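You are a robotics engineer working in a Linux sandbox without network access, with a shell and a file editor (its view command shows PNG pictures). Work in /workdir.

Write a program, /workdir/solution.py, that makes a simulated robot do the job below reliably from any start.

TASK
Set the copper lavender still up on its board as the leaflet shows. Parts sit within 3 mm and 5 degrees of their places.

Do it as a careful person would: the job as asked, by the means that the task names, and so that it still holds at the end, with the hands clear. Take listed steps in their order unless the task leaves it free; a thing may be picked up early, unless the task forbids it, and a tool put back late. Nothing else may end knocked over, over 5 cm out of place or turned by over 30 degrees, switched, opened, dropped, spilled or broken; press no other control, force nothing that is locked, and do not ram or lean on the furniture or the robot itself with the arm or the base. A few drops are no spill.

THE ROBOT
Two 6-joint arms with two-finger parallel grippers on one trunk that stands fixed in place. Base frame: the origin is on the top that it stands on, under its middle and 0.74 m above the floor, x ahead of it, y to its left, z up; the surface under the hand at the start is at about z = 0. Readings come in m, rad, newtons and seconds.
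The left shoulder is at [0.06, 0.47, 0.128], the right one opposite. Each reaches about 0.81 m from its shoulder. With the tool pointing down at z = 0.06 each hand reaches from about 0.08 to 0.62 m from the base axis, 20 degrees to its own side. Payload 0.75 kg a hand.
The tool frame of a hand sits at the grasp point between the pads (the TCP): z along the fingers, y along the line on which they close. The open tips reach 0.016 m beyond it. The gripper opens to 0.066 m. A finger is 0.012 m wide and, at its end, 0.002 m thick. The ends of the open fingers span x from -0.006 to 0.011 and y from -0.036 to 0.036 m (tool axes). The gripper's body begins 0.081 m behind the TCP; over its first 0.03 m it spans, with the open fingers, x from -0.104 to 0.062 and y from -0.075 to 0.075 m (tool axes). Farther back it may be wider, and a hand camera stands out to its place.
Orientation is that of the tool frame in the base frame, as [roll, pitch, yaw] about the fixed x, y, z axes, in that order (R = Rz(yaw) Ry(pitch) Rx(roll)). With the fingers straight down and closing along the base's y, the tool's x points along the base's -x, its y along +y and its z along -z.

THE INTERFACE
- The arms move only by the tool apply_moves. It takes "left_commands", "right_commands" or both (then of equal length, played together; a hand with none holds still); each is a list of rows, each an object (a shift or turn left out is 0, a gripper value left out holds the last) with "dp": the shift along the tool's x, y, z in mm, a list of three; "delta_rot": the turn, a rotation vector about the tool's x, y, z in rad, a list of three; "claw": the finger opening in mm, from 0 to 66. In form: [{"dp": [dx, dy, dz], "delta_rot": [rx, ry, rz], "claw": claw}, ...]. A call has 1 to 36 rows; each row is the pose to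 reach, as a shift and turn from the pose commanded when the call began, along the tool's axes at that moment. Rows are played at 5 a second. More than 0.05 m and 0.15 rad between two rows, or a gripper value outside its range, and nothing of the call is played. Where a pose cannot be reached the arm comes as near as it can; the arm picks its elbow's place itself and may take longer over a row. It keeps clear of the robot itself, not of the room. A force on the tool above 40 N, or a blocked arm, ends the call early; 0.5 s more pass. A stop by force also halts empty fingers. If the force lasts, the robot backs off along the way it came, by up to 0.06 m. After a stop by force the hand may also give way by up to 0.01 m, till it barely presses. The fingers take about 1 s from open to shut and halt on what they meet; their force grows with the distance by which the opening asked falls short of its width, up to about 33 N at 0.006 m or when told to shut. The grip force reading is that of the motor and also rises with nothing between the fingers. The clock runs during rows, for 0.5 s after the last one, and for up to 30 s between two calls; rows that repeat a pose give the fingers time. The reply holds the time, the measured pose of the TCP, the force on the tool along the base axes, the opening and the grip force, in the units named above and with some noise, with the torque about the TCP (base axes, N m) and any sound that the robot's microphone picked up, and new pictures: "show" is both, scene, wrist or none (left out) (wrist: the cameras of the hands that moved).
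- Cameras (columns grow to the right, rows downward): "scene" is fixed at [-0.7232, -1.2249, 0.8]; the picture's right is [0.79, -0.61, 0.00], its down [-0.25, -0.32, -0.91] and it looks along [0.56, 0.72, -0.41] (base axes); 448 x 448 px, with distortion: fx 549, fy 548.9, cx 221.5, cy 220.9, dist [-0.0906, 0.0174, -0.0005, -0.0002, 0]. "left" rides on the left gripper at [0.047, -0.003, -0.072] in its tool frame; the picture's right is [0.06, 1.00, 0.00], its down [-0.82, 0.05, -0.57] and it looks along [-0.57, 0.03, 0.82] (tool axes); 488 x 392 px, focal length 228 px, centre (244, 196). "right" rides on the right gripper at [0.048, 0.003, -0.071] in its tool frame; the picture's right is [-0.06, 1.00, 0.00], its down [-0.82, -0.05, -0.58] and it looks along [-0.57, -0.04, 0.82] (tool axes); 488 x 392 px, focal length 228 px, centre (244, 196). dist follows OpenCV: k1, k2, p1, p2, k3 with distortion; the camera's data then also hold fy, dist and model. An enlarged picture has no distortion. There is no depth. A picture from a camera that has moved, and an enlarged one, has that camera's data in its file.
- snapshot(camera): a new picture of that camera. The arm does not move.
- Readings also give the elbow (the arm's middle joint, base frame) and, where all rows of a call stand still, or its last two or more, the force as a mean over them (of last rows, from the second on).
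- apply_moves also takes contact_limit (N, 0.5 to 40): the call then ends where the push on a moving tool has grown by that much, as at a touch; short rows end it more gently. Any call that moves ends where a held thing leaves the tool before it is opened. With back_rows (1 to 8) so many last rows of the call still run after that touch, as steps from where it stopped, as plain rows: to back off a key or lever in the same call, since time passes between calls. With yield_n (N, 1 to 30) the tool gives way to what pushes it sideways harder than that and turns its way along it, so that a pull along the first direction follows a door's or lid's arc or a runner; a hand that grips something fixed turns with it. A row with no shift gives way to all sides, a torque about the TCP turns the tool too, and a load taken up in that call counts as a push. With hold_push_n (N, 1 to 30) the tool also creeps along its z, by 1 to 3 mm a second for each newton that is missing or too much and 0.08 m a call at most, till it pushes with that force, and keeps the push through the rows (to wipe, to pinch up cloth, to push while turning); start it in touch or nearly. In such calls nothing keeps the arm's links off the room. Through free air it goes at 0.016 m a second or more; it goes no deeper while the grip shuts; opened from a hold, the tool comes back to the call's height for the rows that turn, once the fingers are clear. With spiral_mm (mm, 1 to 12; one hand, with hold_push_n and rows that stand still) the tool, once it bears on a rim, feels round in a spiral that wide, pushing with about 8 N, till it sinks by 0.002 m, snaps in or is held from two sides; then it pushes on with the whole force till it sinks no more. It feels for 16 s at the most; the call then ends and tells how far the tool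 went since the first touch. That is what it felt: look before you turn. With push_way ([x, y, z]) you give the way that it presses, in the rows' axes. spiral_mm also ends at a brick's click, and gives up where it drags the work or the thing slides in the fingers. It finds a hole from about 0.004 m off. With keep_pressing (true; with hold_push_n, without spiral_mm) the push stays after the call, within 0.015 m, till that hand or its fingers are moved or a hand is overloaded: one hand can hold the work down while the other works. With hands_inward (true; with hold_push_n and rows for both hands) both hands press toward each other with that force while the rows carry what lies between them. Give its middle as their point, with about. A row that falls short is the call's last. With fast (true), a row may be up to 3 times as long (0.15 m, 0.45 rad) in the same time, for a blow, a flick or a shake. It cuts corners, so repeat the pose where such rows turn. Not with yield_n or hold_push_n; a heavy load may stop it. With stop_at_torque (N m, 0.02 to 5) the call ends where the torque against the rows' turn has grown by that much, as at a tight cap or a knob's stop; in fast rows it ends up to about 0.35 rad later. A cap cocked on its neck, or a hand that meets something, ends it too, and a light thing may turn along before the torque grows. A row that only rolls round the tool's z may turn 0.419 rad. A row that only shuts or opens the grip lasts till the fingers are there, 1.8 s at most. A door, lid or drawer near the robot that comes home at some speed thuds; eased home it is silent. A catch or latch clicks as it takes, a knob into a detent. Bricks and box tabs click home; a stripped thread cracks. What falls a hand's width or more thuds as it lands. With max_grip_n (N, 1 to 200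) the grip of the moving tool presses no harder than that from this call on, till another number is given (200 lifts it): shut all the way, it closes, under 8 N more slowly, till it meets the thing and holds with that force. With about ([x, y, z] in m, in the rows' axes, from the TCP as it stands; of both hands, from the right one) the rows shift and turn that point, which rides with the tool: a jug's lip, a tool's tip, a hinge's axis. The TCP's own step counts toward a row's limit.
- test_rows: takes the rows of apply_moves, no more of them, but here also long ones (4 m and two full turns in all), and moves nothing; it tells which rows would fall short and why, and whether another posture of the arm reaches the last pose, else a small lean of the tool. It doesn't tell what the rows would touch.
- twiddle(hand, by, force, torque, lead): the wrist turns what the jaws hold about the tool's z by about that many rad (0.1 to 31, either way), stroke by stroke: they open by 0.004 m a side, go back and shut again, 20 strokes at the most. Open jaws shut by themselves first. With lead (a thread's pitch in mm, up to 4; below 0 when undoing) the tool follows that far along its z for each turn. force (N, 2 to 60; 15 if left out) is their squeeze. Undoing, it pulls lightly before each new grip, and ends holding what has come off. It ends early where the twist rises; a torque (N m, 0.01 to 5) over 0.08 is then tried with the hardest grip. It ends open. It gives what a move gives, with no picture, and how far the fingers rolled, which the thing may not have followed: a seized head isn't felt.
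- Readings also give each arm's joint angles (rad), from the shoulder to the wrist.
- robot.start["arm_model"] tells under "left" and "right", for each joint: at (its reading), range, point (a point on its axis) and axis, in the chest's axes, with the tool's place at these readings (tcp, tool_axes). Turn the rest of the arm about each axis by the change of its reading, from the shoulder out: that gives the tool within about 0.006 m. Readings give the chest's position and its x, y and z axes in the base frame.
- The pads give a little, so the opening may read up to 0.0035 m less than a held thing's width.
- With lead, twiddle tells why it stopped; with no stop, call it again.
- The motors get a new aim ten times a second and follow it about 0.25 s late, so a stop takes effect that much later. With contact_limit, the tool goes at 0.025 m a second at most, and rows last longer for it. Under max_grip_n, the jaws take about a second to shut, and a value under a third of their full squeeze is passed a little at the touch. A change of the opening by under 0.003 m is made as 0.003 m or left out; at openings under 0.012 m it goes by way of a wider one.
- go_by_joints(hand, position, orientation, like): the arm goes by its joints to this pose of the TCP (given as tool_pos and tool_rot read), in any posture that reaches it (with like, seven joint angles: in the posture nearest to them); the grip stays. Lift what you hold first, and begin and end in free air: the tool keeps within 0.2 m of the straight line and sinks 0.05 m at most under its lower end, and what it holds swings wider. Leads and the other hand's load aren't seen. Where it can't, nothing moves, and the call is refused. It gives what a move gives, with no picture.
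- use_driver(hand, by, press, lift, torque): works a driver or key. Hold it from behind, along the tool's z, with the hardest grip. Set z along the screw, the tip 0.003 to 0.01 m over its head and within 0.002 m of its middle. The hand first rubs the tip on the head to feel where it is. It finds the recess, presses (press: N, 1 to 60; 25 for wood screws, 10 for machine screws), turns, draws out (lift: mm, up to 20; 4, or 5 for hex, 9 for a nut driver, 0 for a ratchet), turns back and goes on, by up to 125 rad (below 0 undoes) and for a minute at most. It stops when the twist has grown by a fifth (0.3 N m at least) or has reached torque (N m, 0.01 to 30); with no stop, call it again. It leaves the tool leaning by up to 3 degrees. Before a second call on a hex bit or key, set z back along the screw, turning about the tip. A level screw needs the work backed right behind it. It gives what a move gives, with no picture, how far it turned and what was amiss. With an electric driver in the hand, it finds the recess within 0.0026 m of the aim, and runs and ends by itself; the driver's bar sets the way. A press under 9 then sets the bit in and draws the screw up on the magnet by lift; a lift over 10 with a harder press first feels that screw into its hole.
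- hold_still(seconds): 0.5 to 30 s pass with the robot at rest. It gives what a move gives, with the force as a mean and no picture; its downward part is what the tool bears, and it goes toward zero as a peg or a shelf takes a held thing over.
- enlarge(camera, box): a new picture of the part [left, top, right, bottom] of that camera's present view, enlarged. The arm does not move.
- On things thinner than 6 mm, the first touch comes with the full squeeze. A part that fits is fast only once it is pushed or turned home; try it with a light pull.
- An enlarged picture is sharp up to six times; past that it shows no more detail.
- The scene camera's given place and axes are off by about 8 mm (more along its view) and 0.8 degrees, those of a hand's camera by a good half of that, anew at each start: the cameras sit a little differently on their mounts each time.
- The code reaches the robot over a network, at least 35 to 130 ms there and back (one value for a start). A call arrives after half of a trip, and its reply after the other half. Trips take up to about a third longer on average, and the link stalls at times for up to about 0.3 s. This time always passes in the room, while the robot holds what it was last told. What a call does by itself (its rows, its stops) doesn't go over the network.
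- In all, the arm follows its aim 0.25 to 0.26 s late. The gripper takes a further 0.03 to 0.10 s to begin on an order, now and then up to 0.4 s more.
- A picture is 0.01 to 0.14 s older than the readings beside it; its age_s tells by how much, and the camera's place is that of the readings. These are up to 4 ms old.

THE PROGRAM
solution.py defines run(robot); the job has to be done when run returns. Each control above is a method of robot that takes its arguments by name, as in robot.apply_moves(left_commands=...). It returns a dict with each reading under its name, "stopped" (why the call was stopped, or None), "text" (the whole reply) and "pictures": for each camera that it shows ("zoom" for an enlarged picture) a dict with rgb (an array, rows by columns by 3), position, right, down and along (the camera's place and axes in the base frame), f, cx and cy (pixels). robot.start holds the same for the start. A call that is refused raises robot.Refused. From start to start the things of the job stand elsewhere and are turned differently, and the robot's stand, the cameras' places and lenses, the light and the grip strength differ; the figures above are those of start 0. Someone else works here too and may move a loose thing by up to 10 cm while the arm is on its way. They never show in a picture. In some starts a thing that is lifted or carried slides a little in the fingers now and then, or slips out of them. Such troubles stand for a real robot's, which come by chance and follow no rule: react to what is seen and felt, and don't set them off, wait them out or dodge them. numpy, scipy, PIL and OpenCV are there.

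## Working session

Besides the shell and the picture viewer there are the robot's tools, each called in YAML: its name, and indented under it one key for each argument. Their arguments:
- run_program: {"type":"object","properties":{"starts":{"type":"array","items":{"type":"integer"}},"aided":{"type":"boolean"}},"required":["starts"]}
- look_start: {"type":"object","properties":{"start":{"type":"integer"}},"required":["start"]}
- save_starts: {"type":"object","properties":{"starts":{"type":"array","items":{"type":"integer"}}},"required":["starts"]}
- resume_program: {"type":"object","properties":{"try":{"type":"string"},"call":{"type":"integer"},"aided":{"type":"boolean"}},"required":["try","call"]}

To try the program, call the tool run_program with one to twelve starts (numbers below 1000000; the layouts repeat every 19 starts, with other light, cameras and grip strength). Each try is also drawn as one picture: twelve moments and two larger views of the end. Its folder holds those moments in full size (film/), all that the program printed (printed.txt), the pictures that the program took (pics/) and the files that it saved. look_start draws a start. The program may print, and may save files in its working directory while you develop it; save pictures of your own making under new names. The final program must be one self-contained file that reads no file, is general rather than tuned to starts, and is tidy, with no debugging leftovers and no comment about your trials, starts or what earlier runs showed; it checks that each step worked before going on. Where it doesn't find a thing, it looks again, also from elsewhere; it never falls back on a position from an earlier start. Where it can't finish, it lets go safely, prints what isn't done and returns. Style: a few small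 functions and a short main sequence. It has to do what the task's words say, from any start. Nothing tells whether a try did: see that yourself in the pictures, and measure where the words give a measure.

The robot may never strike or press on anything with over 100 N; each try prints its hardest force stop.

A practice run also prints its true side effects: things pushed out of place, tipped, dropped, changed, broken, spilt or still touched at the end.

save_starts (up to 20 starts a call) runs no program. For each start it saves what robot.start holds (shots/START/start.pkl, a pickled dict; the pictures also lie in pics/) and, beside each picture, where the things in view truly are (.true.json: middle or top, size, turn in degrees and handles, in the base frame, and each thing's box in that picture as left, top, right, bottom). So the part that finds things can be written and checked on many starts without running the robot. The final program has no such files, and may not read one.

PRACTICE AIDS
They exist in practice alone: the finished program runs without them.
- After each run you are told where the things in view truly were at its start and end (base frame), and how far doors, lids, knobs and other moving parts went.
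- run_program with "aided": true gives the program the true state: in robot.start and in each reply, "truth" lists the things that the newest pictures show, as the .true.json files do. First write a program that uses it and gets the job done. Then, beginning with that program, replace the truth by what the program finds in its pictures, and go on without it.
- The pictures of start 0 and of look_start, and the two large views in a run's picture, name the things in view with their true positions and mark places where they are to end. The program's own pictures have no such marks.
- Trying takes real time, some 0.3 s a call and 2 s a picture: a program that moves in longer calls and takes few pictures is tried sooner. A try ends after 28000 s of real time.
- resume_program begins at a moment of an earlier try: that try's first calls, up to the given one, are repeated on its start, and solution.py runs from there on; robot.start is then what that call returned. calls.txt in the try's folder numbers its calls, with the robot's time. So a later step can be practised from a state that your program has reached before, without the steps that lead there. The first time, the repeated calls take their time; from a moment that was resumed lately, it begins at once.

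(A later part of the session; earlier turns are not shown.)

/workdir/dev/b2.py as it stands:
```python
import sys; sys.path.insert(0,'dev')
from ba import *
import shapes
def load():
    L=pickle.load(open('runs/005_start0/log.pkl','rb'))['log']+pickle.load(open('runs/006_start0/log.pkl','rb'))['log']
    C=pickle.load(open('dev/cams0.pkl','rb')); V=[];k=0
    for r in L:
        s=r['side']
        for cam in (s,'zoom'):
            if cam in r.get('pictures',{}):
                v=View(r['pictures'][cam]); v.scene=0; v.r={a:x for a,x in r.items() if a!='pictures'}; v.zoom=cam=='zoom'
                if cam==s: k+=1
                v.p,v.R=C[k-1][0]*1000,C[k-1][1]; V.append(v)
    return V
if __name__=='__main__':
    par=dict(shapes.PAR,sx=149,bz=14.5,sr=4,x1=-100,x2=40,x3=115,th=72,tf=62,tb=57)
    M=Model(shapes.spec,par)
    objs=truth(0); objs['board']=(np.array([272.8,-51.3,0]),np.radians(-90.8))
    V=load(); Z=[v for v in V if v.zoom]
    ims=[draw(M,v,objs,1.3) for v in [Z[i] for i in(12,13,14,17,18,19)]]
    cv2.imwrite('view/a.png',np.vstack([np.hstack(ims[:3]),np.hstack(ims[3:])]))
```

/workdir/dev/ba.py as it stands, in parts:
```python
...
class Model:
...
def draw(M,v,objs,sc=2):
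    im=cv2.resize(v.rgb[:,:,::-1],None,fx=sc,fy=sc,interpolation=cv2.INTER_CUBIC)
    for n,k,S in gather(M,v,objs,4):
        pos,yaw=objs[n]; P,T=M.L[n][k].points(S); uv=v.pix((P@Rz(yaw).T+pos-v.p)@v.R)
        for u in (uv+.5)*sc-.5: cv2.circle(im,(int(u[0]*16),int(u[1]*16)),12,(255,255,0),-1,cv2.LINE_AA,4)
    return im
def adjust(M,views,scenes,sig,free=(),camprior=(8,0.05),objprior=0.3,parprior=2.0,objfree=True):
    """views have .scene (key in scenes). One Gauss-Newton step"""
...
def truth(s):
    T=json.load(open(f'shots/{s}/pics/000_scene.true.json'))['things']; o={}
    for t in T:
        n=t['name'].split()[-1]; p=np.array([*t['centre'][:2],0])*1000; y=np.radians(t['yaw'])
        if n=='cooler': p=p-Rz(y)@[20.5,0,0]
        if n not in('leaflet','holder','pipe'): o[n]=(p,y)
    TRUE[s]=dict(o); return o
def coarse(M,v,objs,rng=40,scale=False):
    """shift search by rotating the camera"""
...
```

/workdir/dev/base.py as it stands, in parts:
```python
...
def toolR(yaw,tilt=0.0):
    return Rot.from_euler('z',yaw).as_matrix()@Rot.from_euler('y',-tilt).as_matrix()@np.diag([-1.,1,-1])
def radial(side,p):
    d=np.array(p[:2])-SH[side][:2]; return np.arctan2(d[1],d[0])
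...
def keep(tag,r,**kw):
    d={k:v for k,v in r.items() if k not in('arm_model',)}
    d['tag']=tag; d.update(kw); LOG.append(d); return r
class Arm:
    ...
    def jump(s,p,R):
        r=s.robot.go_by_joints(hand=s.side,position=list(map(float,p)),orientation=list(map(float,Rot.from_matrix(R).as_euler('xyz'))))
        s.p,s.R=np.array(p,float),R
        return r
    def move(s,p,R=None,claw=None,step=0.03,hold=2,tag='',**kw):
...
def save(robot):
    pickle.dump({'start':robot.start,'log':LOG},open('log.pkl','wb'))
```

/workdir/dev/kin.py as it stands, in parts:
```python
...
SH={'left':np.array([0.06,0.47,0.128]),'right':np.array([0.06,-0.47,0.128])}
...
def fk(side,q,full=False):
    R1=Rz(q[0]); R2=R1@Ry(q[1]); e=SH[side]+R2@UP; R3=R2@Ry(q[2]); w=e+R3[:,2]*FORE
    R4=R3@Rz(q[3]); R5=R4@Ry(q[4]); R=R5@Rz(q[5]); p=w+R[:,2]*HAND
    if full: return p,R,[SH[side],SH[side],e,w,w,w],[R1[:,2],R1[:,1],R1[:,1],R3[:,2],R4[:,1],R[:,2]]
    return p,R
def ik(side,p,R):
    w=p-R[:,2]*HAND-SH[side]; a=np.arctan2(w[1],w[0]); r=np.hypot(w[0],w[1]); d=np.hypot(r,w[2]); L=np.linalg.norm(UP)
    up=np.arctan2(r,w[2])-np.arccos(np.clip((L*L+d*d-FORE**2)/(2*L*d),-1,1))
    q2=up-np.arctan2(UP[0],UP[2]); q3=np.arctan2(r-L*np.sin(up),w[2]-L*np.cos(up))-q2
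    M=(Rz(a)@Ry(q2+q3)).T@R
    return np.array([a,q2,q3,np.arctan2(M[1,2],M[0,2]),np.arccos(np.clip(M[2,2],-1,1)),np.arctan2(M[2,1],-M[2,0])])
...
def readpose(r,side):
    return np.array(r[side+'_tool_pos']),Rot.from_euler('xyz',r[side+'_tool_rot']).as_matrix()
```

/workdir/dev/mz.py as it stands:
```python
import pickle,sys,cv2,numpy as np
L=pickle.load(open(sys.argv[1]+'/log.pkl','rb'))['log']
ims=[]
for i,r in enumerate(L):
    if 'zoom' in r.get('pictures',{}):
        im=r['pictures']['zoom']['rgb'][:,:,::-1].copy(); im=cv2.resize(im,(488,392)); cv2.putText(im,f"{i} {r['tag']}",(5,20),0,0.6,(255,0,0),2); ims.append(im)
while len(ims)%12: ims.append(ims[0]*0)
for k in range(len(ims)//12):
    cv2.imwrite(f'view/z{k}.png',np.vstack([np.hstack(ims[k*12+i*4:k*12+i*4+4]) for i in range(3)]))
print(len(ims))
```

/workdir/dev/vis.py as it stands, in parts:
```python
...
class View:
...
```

View /workdir/view/a.png

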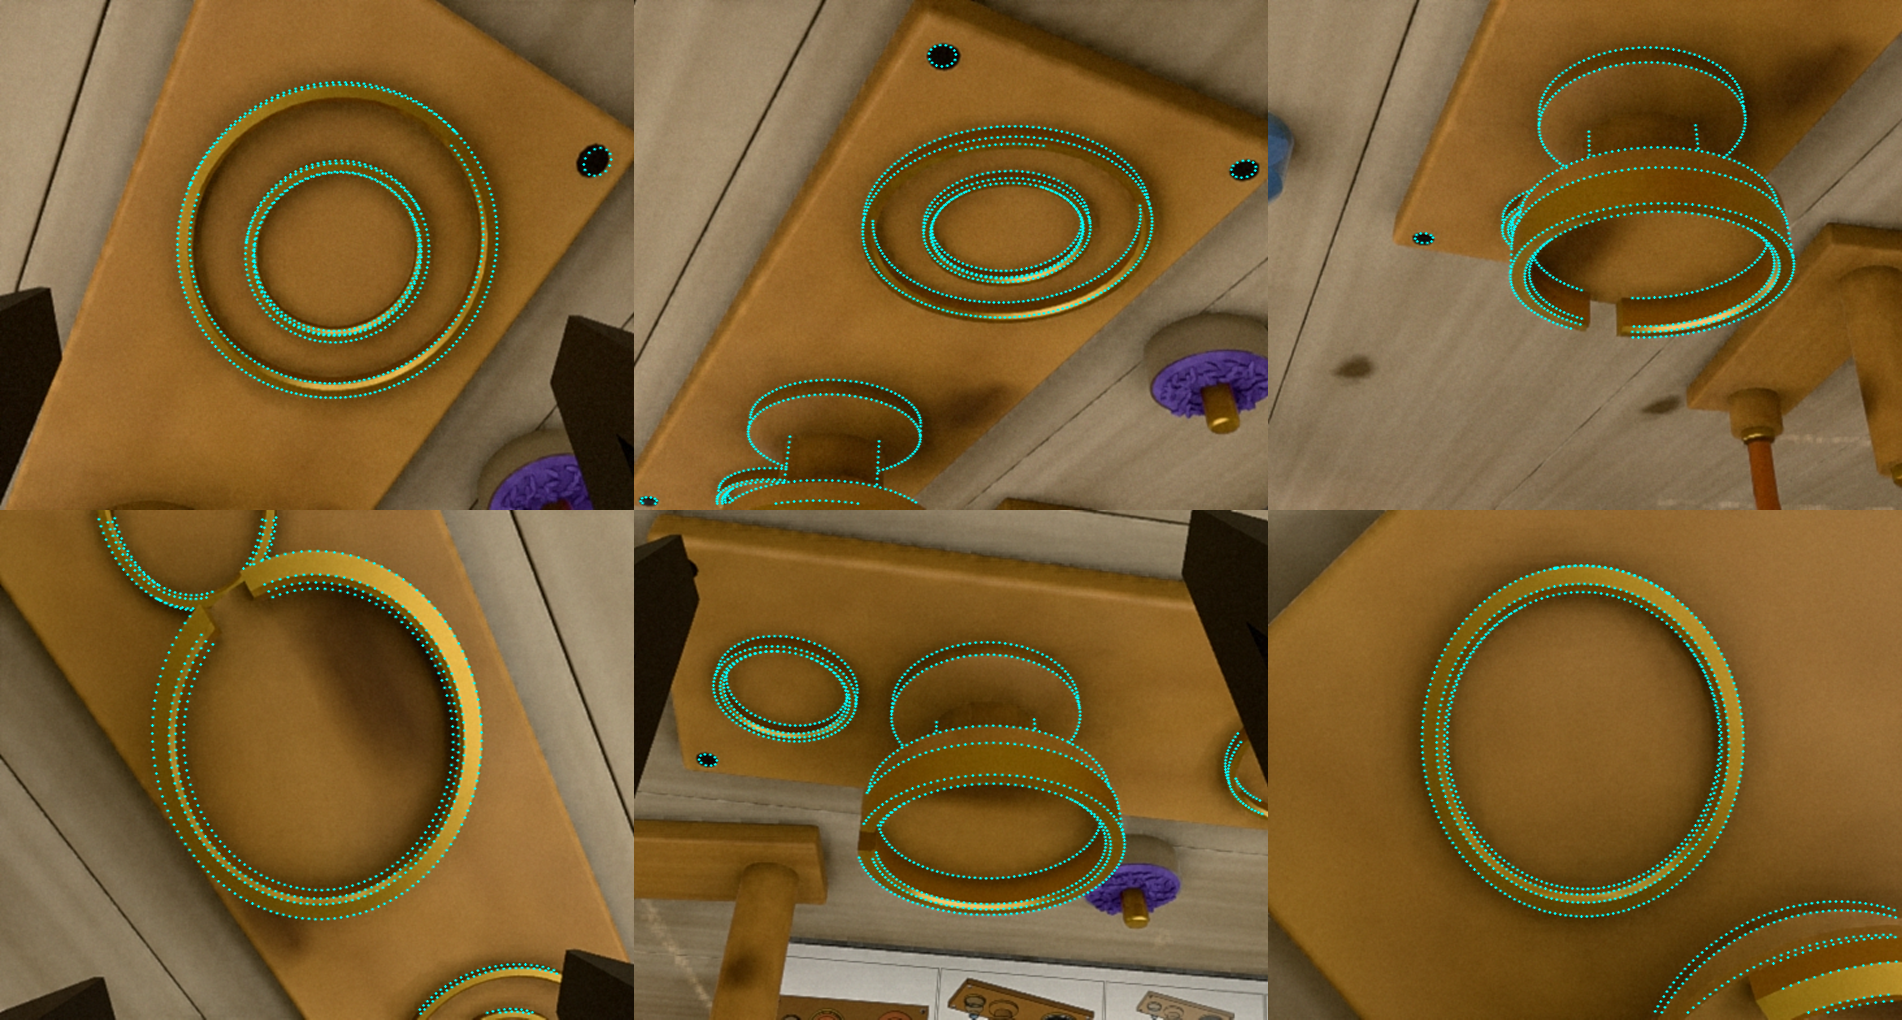

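```bash
cd /workdir && cat > dev/b4.py <<'E'
import sys; sys.path.insert(0,'dev')
from b2 import *
np.set_printoptions(precision=2,suppress=True,linewidth=200)
par={**shapes.PAR,**{k:v for k,v in pickle.load(open('dev/par1.pkl','rb')).items() if '_' not in k}}
M=Model(shapes.spec,par)
V=load(); Z=[v for v in V if v.zoom]
pre=dict(burner='bu_',ring='ri_',boiler='bo_',column='co_',sieve='si_',head='he_',flask='fl_',cooler='cl_')
good=dict(burner=[1,10],ring=[1,10],boiler=[1,10,5],column=[1,10],sieve=[1,10],head=[1,10],flask=[14,5,10],cooler=[5,10,14])
ims=[]
for n in sys.argv[1:]:
    vs=[v for v in Z if v.r['tag']==n+' zoom']; scenes={0:{n:truth(0)[n]}}
    for v in vs: v.prior=(6,0.01)
    for s in good[n]:
        d=pickle.load(open(f'runs/004_start{s}/zooms.pkl','rb')); k=[x for x in d if x.endswith(n)][0]
        v=View(d[k][1]); v.scene=s; v.prior=(20,0.012); v.mask=np.zeros(v.rgb.shape[:2],bool); scenes[s]={n:truth(s)[n]}; vs.append(v)
    for v in vs:
        v.mask=np.zeros(v.rgb.shape[:2],bool); coarse(M,v,scenes[v.scene],45)
    free=[k for k in M.par if k.startswith(pre[n])]
    for sg in(4,3,3): adjust(M,vs,scenes,sg,objfree=False)
    for sg in(4,3,3,2,2,2,1.5,1.5,1.2,1,1): st=adjust(M,vs,scenes,sg,free,objfree=False,parprior=0.4)
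    print(n,st[:,1],{k:(round(float(M.par[k]),2)) for k in free})
    ims+=[cv2.resize(draw(M,v,scenes[v.scene],1.2),(480,480 if v.rgb.shape[0]>400 else 386)) for v in vs[:4]]
    while len(ims)%4: ims.append(ims[-1]*0)
ims=[np.pad(i,((0,480-i.shape[0]),(0,0),(0,0))) for i in ims]
cv2.imwrite('view/a.png',np.vstack([np.hstack(ims[i:i+4]) for i in range(0,len(ims),4)]))
E
time python3 dev/b4.py burner boiler column head
```

```text
burner [0.32 0.36 0.32 0.34] {'bu_z1': 14.03, 'bu_r2': 21.04, 'bu_z2': 16.02, 'bu_r3': 8.04, 'bu_z3': 21.41, 'bu_z4': 25.41, 'bu_w': 3.61}
boiler [0.38 0.38 0.4  0.42 0.42] {'bo_n': 27.43, 'bo_c': 25.94, 'bo_i': 25.93, 'bo_nz': 48.85, 'bo_r1': 43.99, 'bo_z1': 34.6, 'bo_z0': 25.6, 'bo_r2': 46.0, 'bo_z2': 19.09, 'bo_r3': 42.27, 'bo_z3': 8.5, 'bo_s': 35.25}
column [0.23 0.35 0.24 0.25] {'co_o': 28.82, 'co_c': 27.1, 'co_i': 25.84, 'co_bz': 28.68, 'co_bh': 3.06, 'co_z': 7.34, 'co_s': 24.91, 'co_l': 9.9, 'co_li': 22.1, 'co_r': 29.54}
head [0.3  0.31 0.37 0.32] {'he_o': 8.83, 'he_c': 7.44, 'he_i': 5.35, 'he_z': 46.13, 'he_r1': 11.65, 'he_z1': 40.51, 'he_r2': 27.37, 'he_z2': 31.65, 'he_r3': 31.27, 'he_z3': 26.06, 'he_z4': 20.54, 'he_r5': 31.58, 'he_z5': 15.59, 'he_r6': 24.34, 'he_z6': 1.31, 'he_s': 22.4}
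real	0m3.219s
user	0m3.003s
sys	0m0.454s
```

View /workdir/view/a.png

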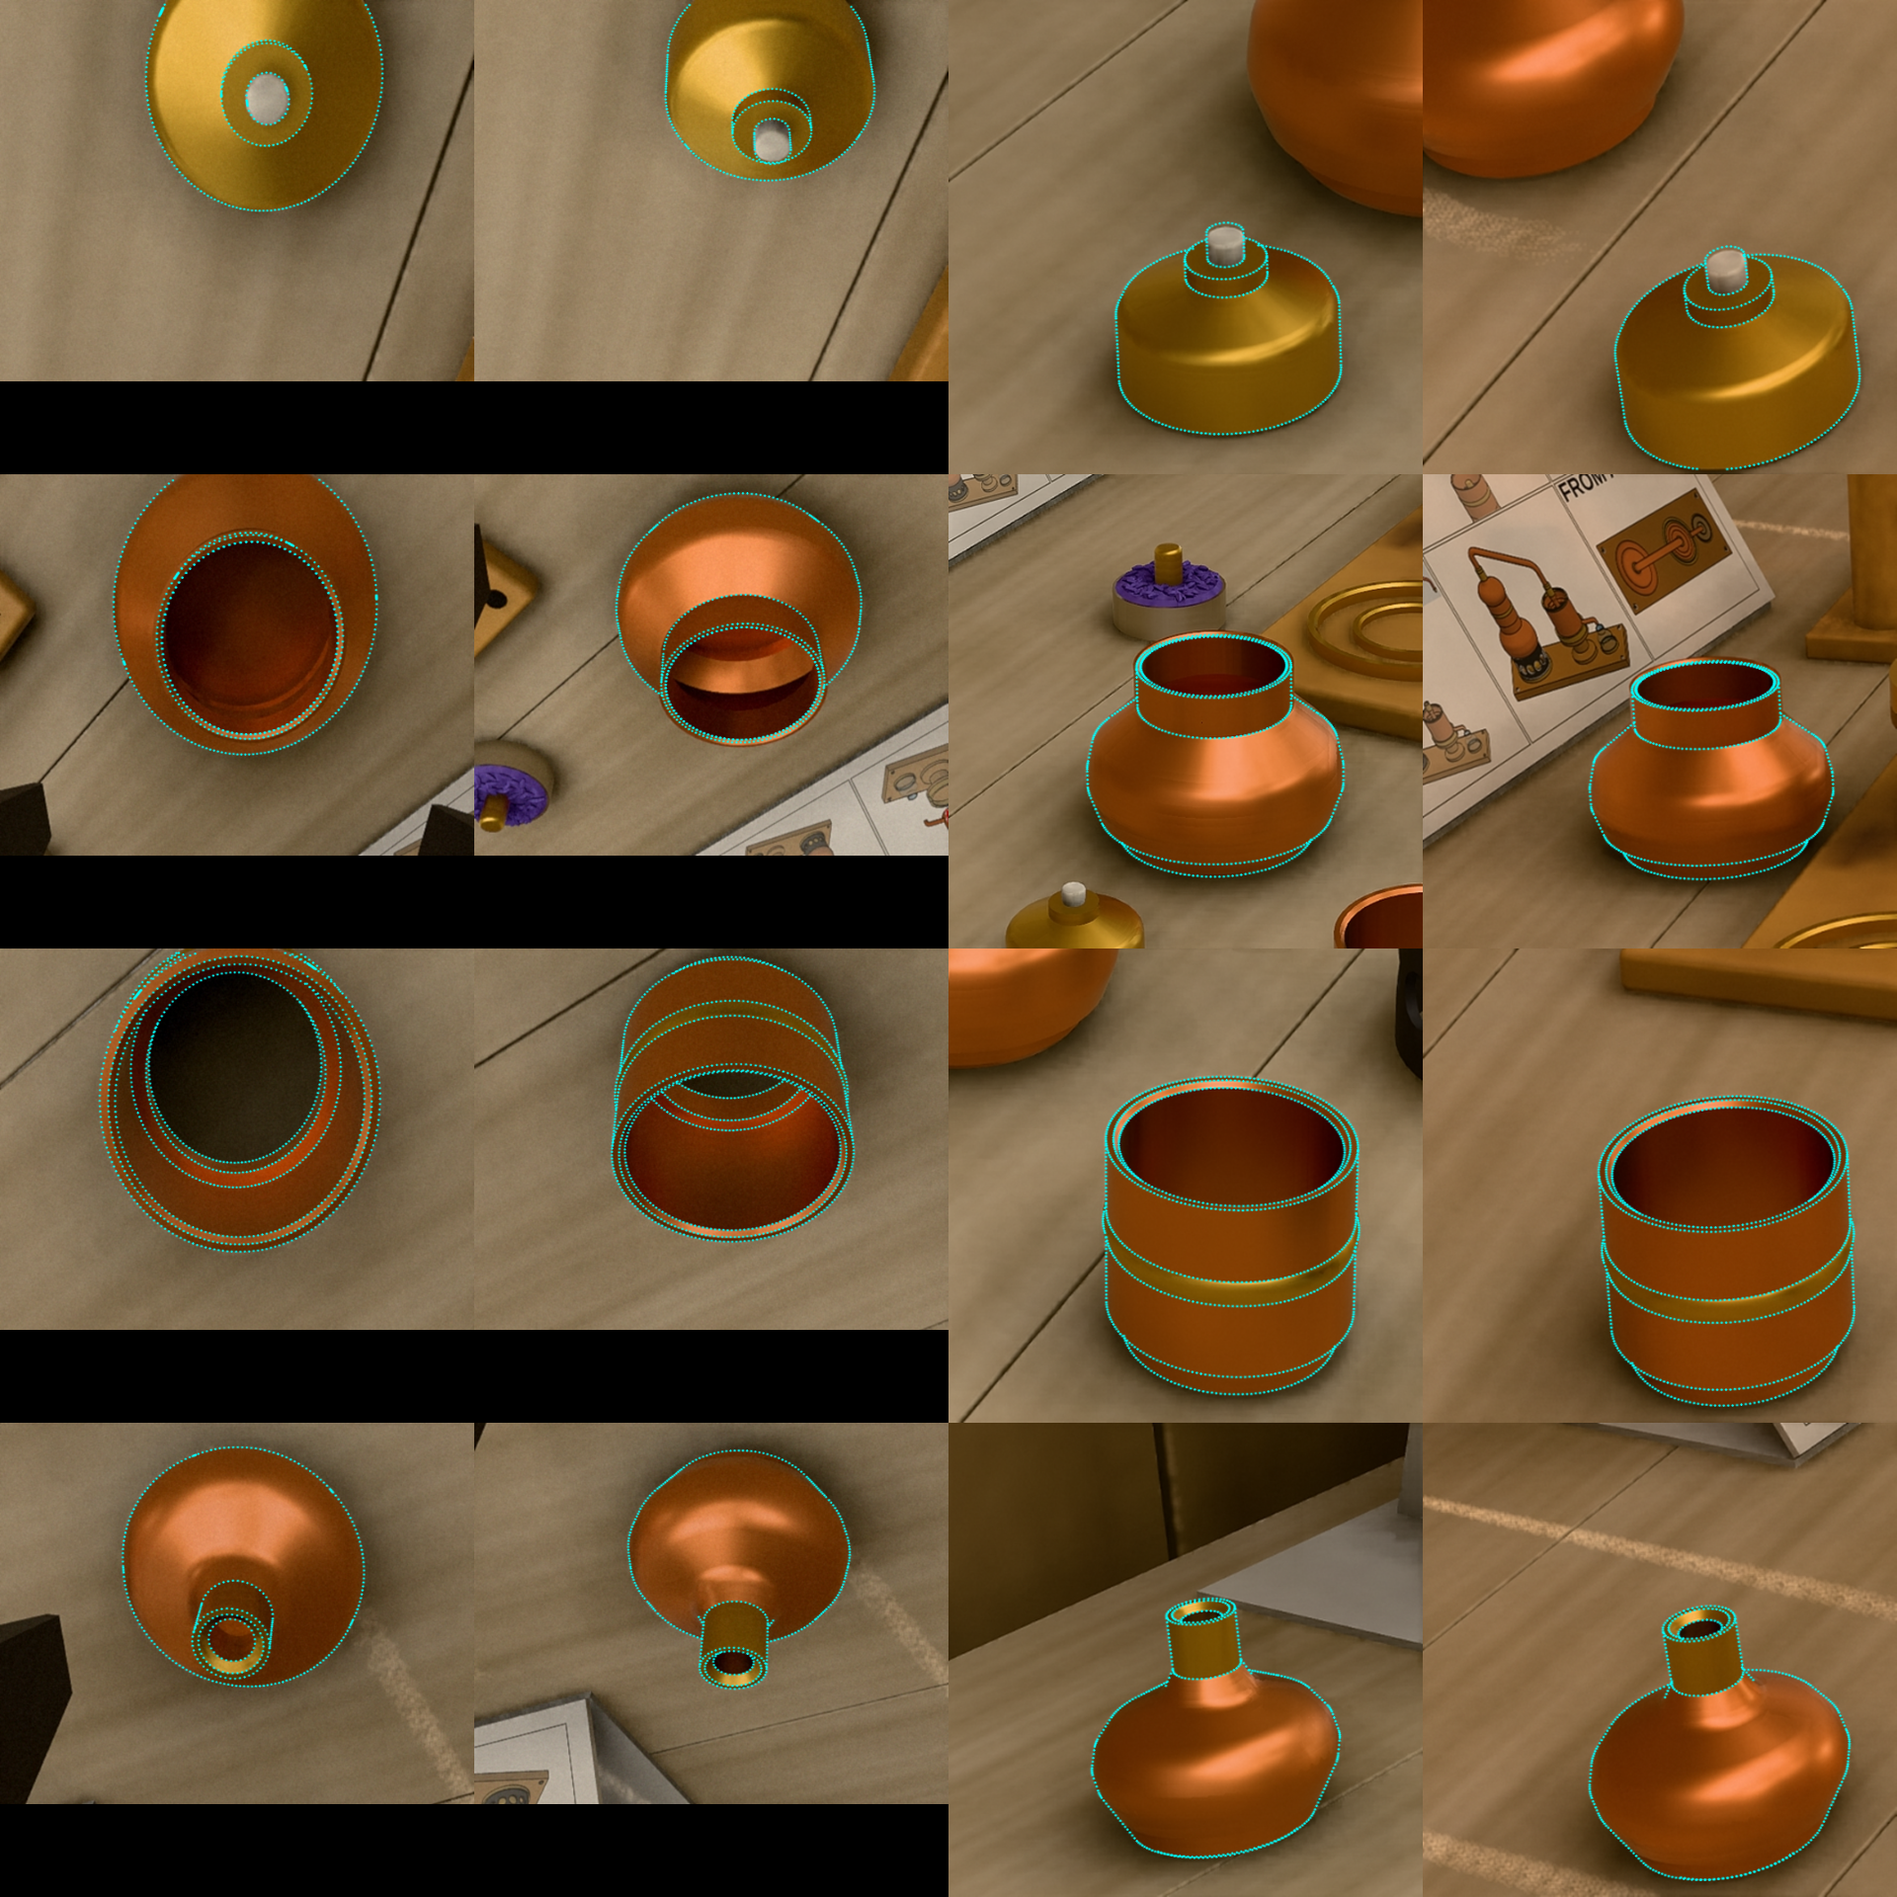

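```bash
cd /workdir && cat > dev/p3.py <<'E'
CAL={'left':np.array([[-23.37,-10.67,6.38,29.77,-50.98,56.28],[-1.71,0.39,1.58,5.65,0.73,1.32],[0,3.81,-6.83,0,-10.84,0]])/1000,
'right':np.array([[-11.09,16.2,-20.,-7.65,33.29,-1.14],[1.83,-0.02,0.88,2.56,0.34,-0.07],[0,-3.87,2.29,0,-5.16,0]])/1000}
def grav(q):
    return np.array([0,1.2*np.sin(q[1]+.2)+0.9*np.sin(q[1]+q[2])+0.25*np.sin(q[1]+q[2]+q[4]),0.9*np.sin(q[1]+q[2])+0.25*np.sin(q[1]+q[2]+q[4]),0,0.25*np.sin(q[1]+q[2]+q[4]),0])
def true(s,r):
    q=ik(s,*readpose(r,s)); return fk(s,q+CAL[s][0]+CAL[s][2]*grav(q))
def goto(a,p,R,it=2,**kw):
    s=a.side; p=np.array(p)+[0,0.003,0]*np.array(0); q=ik(s,p,R); q=q-CAL[s][0]-CAL[s][2]*grav(q)
    r=a.move(*fk(s,q-[0,0.025,0.008,0,0,0]),hold=1,**(kw if it==0 else {}))
    for i in range(it):
        p0,R0=readpose(r,s); pd,Rd=fk(s,q)
        r=a.move(a.p+(pd-p0),a.R,hold=2,**(kw if i==it-1 else {}))
    return r
def zoomat(a,r,X,size,tag):
    s=a.side; p,R=true(s,r); p0,R0=readpose(r,s); c=r['pictures'][s]
    d=R0@R.T@(np.array(X)-p)+p0-c['position']; z=d@c['along']
    uv=np.array([c['cx']+c['f']*(d@c['right'])/z,c['cy']+c['f']*(d@c['down'])/z]); h=max(33,size*0.62*c['f']/z+8)
    uv=np.clip(uv,[h*1.245,h],[488-h*1.245,392-h])
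    box=[int(np.clip(x,0,m)) for x,m in zip([uv[0]-h*1.245,uv[1]-h,uv[0]+h*1.245,uv[1]+h],[488,392,488,392])]
    keep(tag,a.robot.enlarge(camera=s,box=box),side=s,X=X)
def watch(a,X,size,tag,elev,dist,yaw,off=0.75):
    X=np.array(X); ang=np.radians(90-elev); R=toolR(yaw,ang-off)
    cam=X-dist*np.array([np.cos(yaw)*np.sin(ang),np.sin(yaw)*np.sin(ang),-np.cos(ang)])
    r=goto(a,cam-R@[0.047,0,-0.072],R,it=0,show='wrist',tag=tag)
    zoomat(a,r,X,size,tag+' zoom'); return r
def run(robot):
    A={s:Arm(robot,s) for s in SH}
    T={t['name'].split()[-1]:t for t in robot.start['truth']}
    park={'left':[0.25,0.35,0.25],'right':[0.25,-0.35,0.28]}
    for s in SH: A[s].jump(park[s],toolR(0))
    a,b=A['left'],A['right']
    for w in(66,45,20,0,66):
        a.move(a.p,claw=w,hold=6,show='wrist',tag=f'open{w}')
    X=np.array([0.25,0.1,0.2])
    for yaw in(-1.2,-0.35+0.0,0.4,1.22,-1.92):
        goto(a,X,toolR(yaw))
        watch(b,X+[0,0,0.06],0.2,f'gripper',5,0.26,1.22)
    grips=dict(burner=(0.021,0),ring=(0.046,0.038),boiler=(0.067,0),column=(0.049,0),sieve=(0.036,0),head=(0.063,0))
    for n,(z,off) in grips.items():
        c=np.array([*T[n]['centre'][:2],z]); R=toolR(radial('left',c)); c=c+R[:,1]*off
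        hi=np.array([*c[:2],0.2])
        goto(a,hi,R,0); a.move(a.p,claw=66 if n in('burner','boiler','column') else 40,hold=4)
        goto(a,c+[0,0,0.06],R,1,show='wrist',tag=n+' above'); goto(a,c,R,2,show='wrist',tag=n+' at')
        r=a.move(a.p,claw=0,hold=8,show='wrist',tag=n+' shut')
        r=goto(a,hi,R,0,show='wrist',tag=n+' lifted'); print(n,r['left_gripper_width'],r['left_grip_force'],r['stopped'])
        R2=toolR(-0.9); goto(a,X,R2,1,show='wrist',tag=n+' held')
        C=X-R2[:,1]*off+[0,0,T[n]['centre'][2]-z]
        watch(b,C,max(T[n]['size']),n+' side',25,0.22,1.22)
        watch(b,C,max(T[n]['size']),n+' side',0,0.22,1.22)
        goto(a,hi,R,0); goto(a,c+[0,0,0.03],R,0); goto(a,c-[0,0,0.001],R,2)
        a.move(a.p,claw=66 if n in('burner','boiler','column') else 40,hold=6); goto(a,hi,R,0)
    save(robot)
E
cat dev/base.py dev/kin.py dev/p3.py > solution.py
```

```text
(no output)
```

run_program:
  starts: [0]
  aided: true

```text
start 0: the program ran to its end; ended at 255 s after 164 calls; force stops 0; side effects: none; picture: runs/007_start0/film.png
truly, at the start (base frame, m): spirit burner middle [0.15, 0.131, 0.016], turned -56.0 degrees; iron stove ring middle [0.139, 0.24, 0.024], turned 81.0 degrees; copper boiler middle [0.385, 0.163, 0.032], turned -178.0 degrees; copper column middle [0.221, 0.362, 0.025], turned -93.0 degrees; lavender sieve middle [0.386, -0.001, 0.017], turned -153.0 degrees; copper onion head middle [0.438, 0.325, 0.031], turned -102.0 degrees; blue glass flask middle [0.144, -0.172, 0.02], turned -168.0 degrees; copper cooler middle [0.036, -0.297, 0.046], turned 45.0 degrees; swan neck pipe middle [0.422, -0.245, 0.077], turned -83.0 degrees; pipe holder middle [0.422, -0.245, 0.045], turned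 -83.0 degrees; leaflet middle [0.599, 0.025, 0.133], turned -89.0 degrees
truly, at the end (base frame, m): spirit burner middle [0.144, 0.128, 0.016], turned -55.0 degrees; iron stove ring middle [0.131, 0.241, 0.024], turned 76.0 degrees; copper boiler middle [0.384, 0.161, 0.032], turned -178.0 degrees; copper column middle [0.219, 0.358, 0.025], turned -92.0 degrees; lavender sieve middle [0.392, 0.004, 0.017], turned -150.0 degrees; copper onion head middle [0.46, 0.329, 0.031], turned -147.0 degrees; blue glass flask middle [0.144, -0.172, 0.02], turned -168.0 degrees; copper cooler middle [0.036, -0.297, 0.046], turned 45.0 degrees; swan neck pipe middle [0.422, -0.245, 0.077], turned -83.0 degrees; pipe holder middle [0.422, -0.245, 0.045], turned -83.0 degrees; leaflet middle [0.599, 0.025, 0.133], turned -89.0 degrees
burner 0.0423 32.8 None
ring 0.003 33.1 None
boiler 0.056 32.7 None
column 0.0548 33.2 None
sieve 0.0092 32.8 None
head 0.0 25.8 None
```

```bash
cd /workdir && python3 dev/mz.py runs/007_start0
```

```text
24
```

View /workdir/view/z0.png

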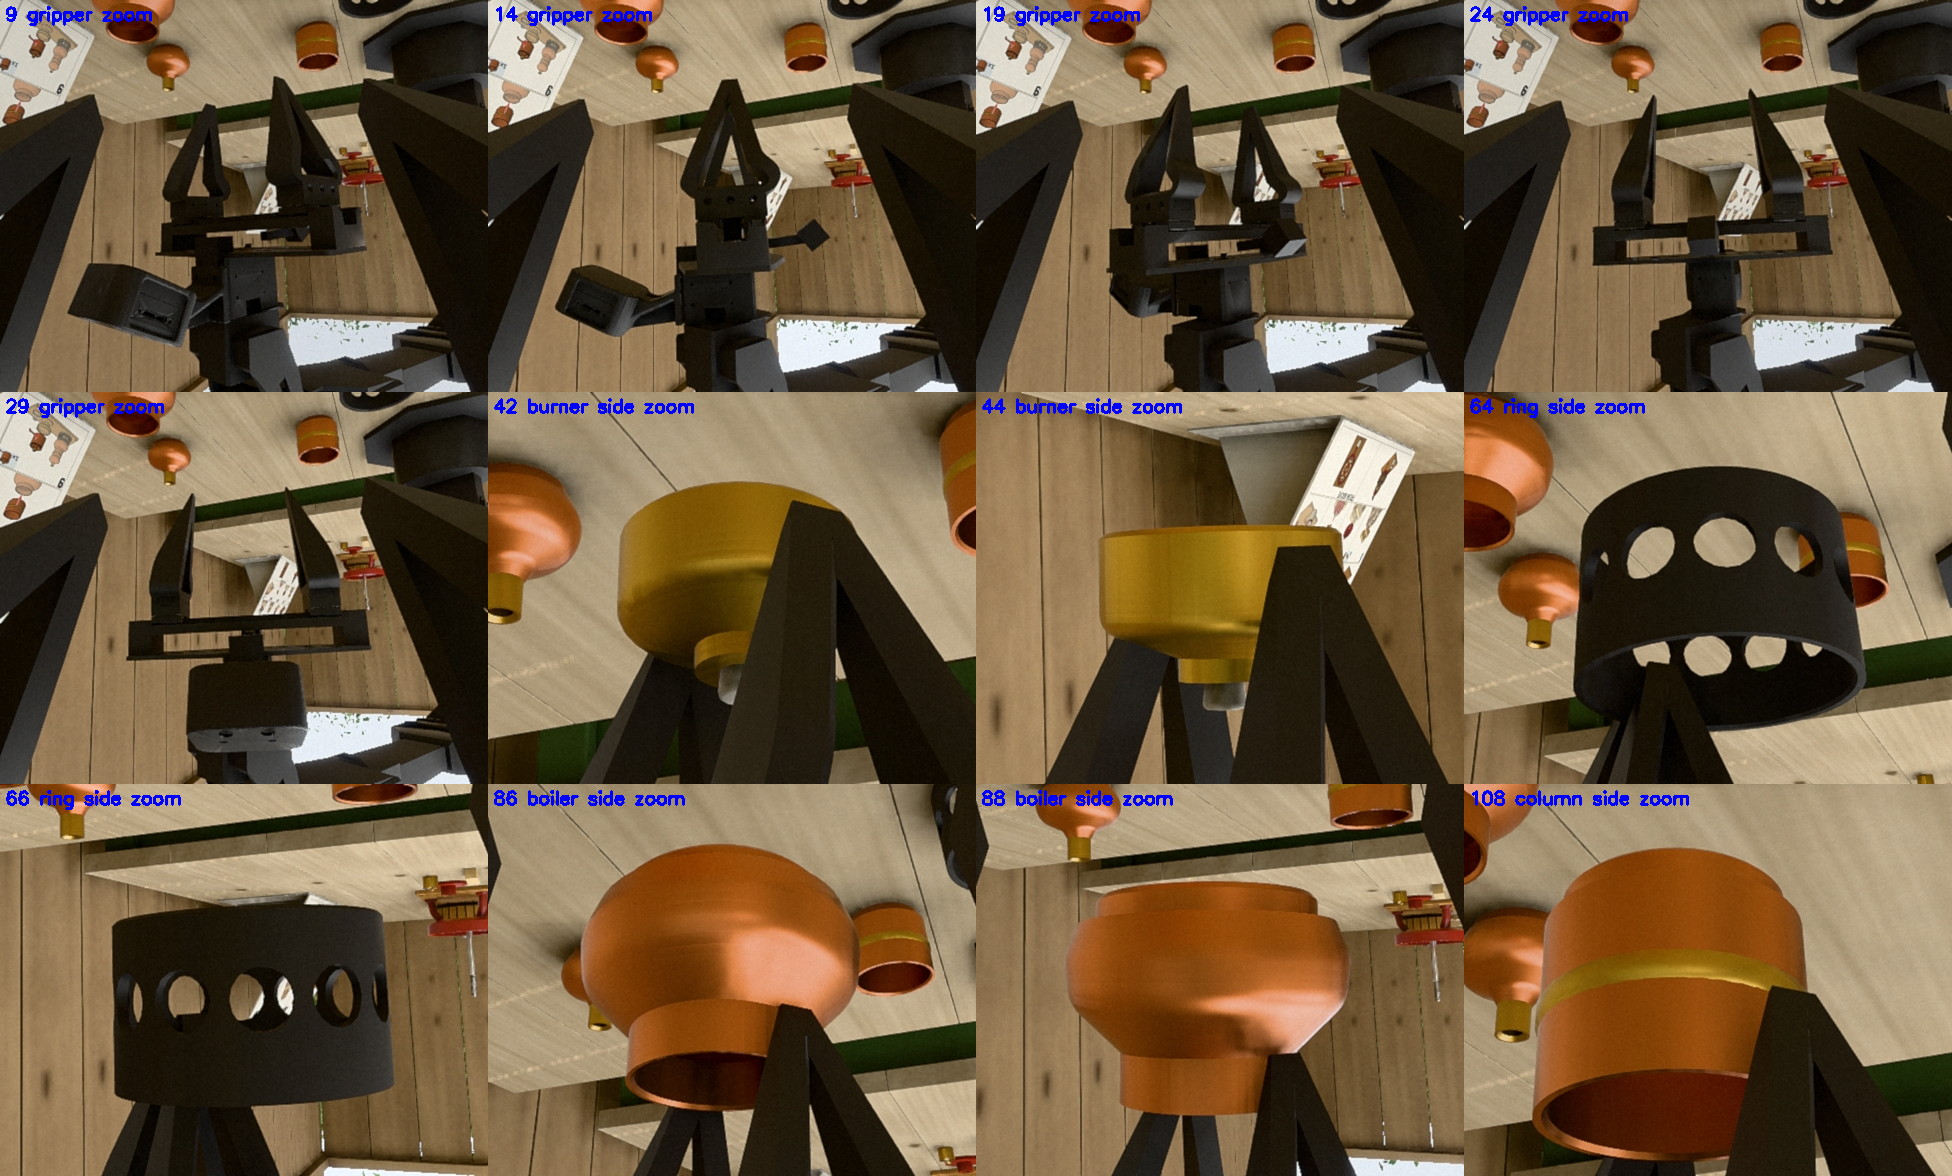

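```bash
cd /workdir && cat > dev/mt.py <<'E'
import pickle,sys,cv2,numpy as np,re
L=pickle.load(open(sys.argv[1]+'/log.pkl','rb'))['log']
ims=[]
for i,r in enumerate(L):
    if re.search(sys.argv[2],r['tag']):
        for c,p in r.get('pictures',{}).items():
            im=p['rgb'][:,:,::-1].copy(); im=cv2.resize(im,(488,392)); cv2.putText(im,f"{i} {r['tag']}",(5,385),0,0.6,(255,255,0),2); ims.append(im)
n=int(sys.argv[3]) if len(sys.argv)>3 else 4
while len(ims)%n: ims.append(ims[0]*0)
o=np.vstack([np.hstack(ims[i:i+n]) for i in range(0,len(ims),n)])
sc=float(sys.argv[4]) if len(sys.argv)>4 else 1
cv2.imwrite('view/a.png',cv2.resize(o,None,fx=sc,fy=sc,interpolation=cv2.INTER_AREA))
E
python3 dev/mt.py runs/007_start0 ' at| held' 4 0.85
```

```text
(no output)
```

View /workdir/view/a.png

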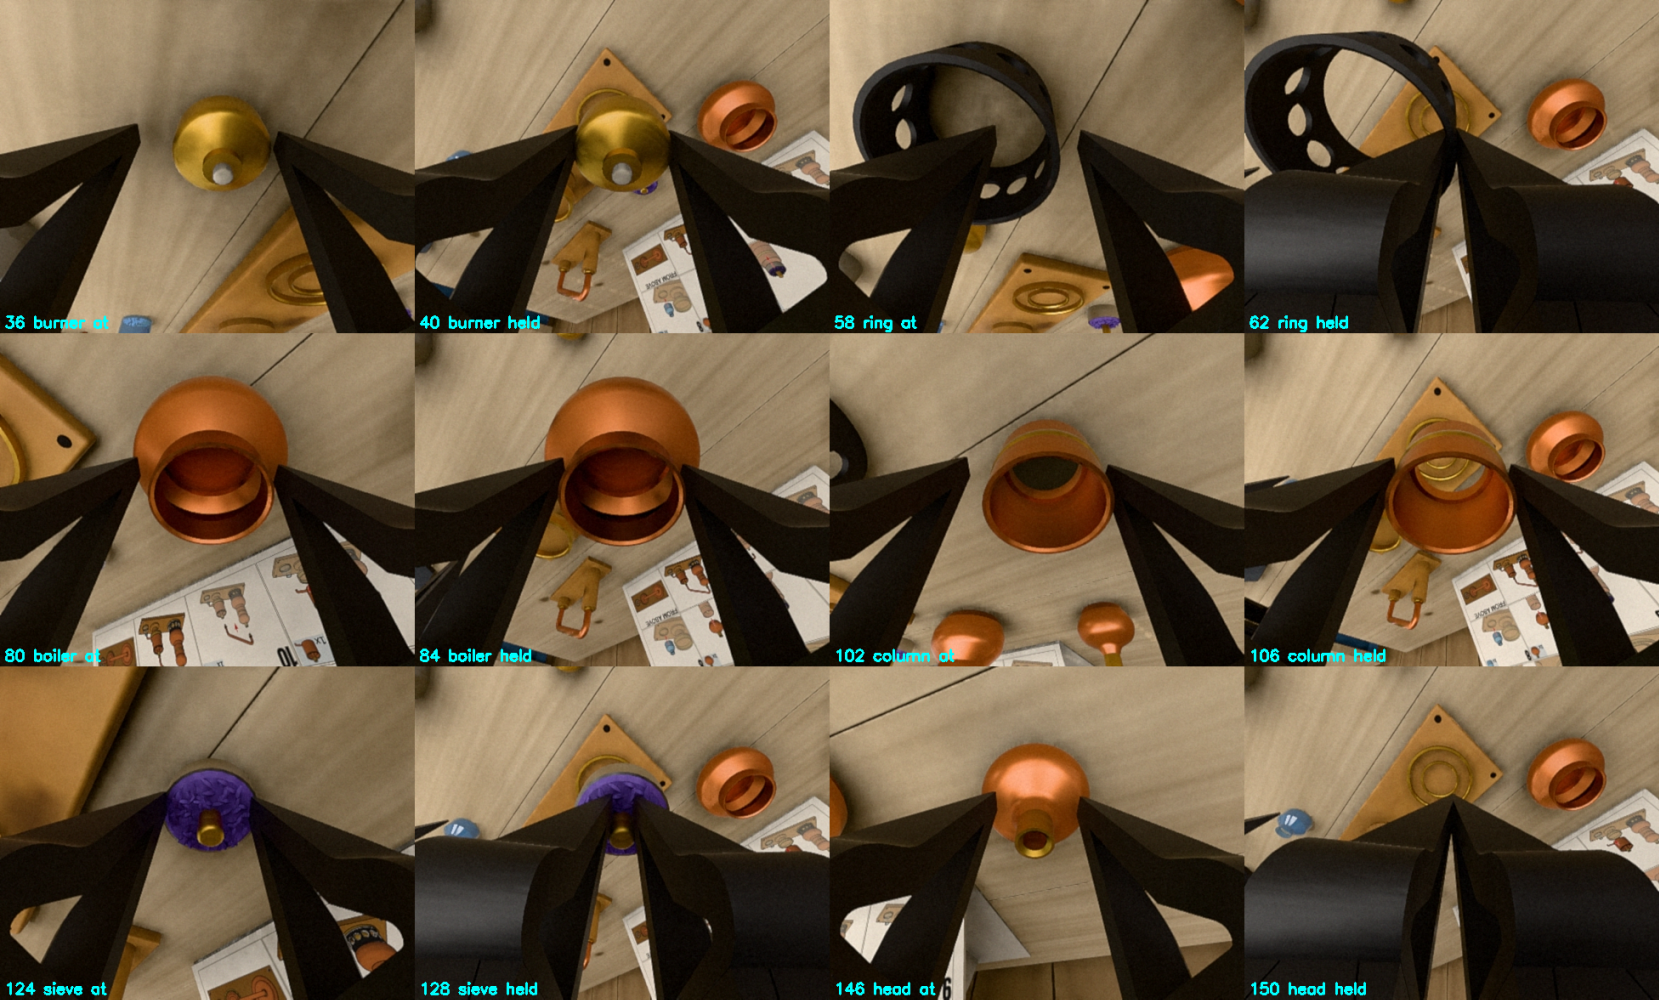

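```bash
cd /workdir && python3 dev/mt.py runs/007_start0 'head (shut|lifted)|sieve (shut|lifted)|ring (shut|lifted)|(column|sieve) side zoom|open(45|0)' 4 0.85; python3 - <<'E'
import pickle
L=pickle.load(open('runs/007_start0/log.pkl','rb'))['log']
for i,r in enumerate(L):
    if r['stopped'] or r['tag'].split(' ')[-1] in('shut','lifted','held'): print(i,r['tag'],r['stopped'],r['left_gripper_width'],r['left_grip_force'],r['left_force'],r['left_torque'],r['left_tool_pos'], [k for k in r if 'sound' in k])
print(L[148]['text'][:300])
E
```

```text
37 burner shut None 0.0423 32.9 [1.1, 3.6, 7.4] [-0.15, 0.11, 0.02] [0.1504, 0.1416, 0.0184] []
38 burner lifted None 0.0423 32.8 [-0.7, -1.4, -9.4] [-0.3, -0.07, 0.01] [0.149, 0.1418, 0.1924] []
40 burner held None 0.0423 32.6 [-6.2, 11.1, -4.5] [0.21, 0.21, -0.03] [0.2478, 0.1112, 0.199] []
59 ring shut None 0.0032 33.7 [0.0, 0.3, 9.6] [0.08, 0.04, -0.03] [0.1707, 0.2628, 0.0436] []
60 ring lifted None 0.003 33.1 [0.4, -1.0, -9.1] [-0.23, -0.23, -0.01] [0.1695, 0.2615, 0.1956] []
62 ring held None 0.003 33.3 [-5.1, 7.2, -3.3] [0.3, 0.1, -0.02] [0.2492, 0.1111, 0.1995] []
81 boiler shut None 0.056 32.3 [1.7, -2.3, 8.2] [0.53, -0.07, -0.02] [0.3813, 0.1742, 0.0639] []
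82 boiler lifted None 0.056 32.7 [0.3, 0.2, -9.8] [-0.14, -0.26, 0.0] [0.381, 0.1719, 0.1858] []
84 boiler held None 0.056 33.1 [7.9, -12.6, -0.7] [-0.21, -0.17, -0.05] [0.2483, 0.1089, 0.1971] []
103 column shut None 0.0548 32.7 [1.0, 2.3, 11.1] [-0.03, 0.17, 0.06] [0.2115, 0.3669, 0.0471] []
104 column lifted None 0.0548 33.2 [0.4, -1.5, -7.6] [-0.12, -0.31, 0.04] [0.2117, 0.3667, 0.1956] []
106 column held None 0.0548 32.8 [-0.2, 1.3, 0.6] [0.32, 0.18, 0.03] [0.2489, 0.1096, 0.2011] []
125 sieve shut None 0.0095 33.3 [10.4, -13.3, 7.0] [0.28, 0.12, -0.01] [0.3861, 0.0131, 0.0308] []
126 sieve lifted None 0.0092 32.8 [-2.9, 5.4, -0.1] [-0.23, -0.22, 0.05] [0.3725, 0.0322, 0.1936] []
128 sieve held None 0.0092 33.1 [5.0, -6.8, -1.1] [-0.26, -0.19, -0.01] [0.2493, 0.1091, 0.1975] []
147 head shut stopped in row 3 (left hand): the held thing left the tool; the commanded pose is now the measured one 0.0 25.1 [-1.6, 0.2, -0.7] [-0.06, -0.04, 0.01] [0.4306, 0.3321, 0.0603] []
148 head lifted None 0.0 25.8 [-0.5, 0.5, -7.3] [-0.06, -0.28, -0.01] [0.4311, 0.3319, 0.1963] []
150 head held None 0.0 25.7 [1.1, -2.3, 5.1] [0.29, 0.22, -0.02] [0.2496, 0.1081, 0.2031] []
time_s: 235.1
left_tool_pos: [0.4311, 0.3319, 0.1963]
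left_tool_rot: [-3.116, -0.061, 2.855]
left_force: [-0.5, 0.5, -7.3]
left_torque: [-0.06, -0.28, -0.01]
left_gripper_width: 0.0
left_grip_force: 25.8
left_joint angles: [0.34, 0.168, 0.0, 1.466, 0.03, 1.571, 0.052]
left_elbow: [0.1621, 0.434, 0.4
```

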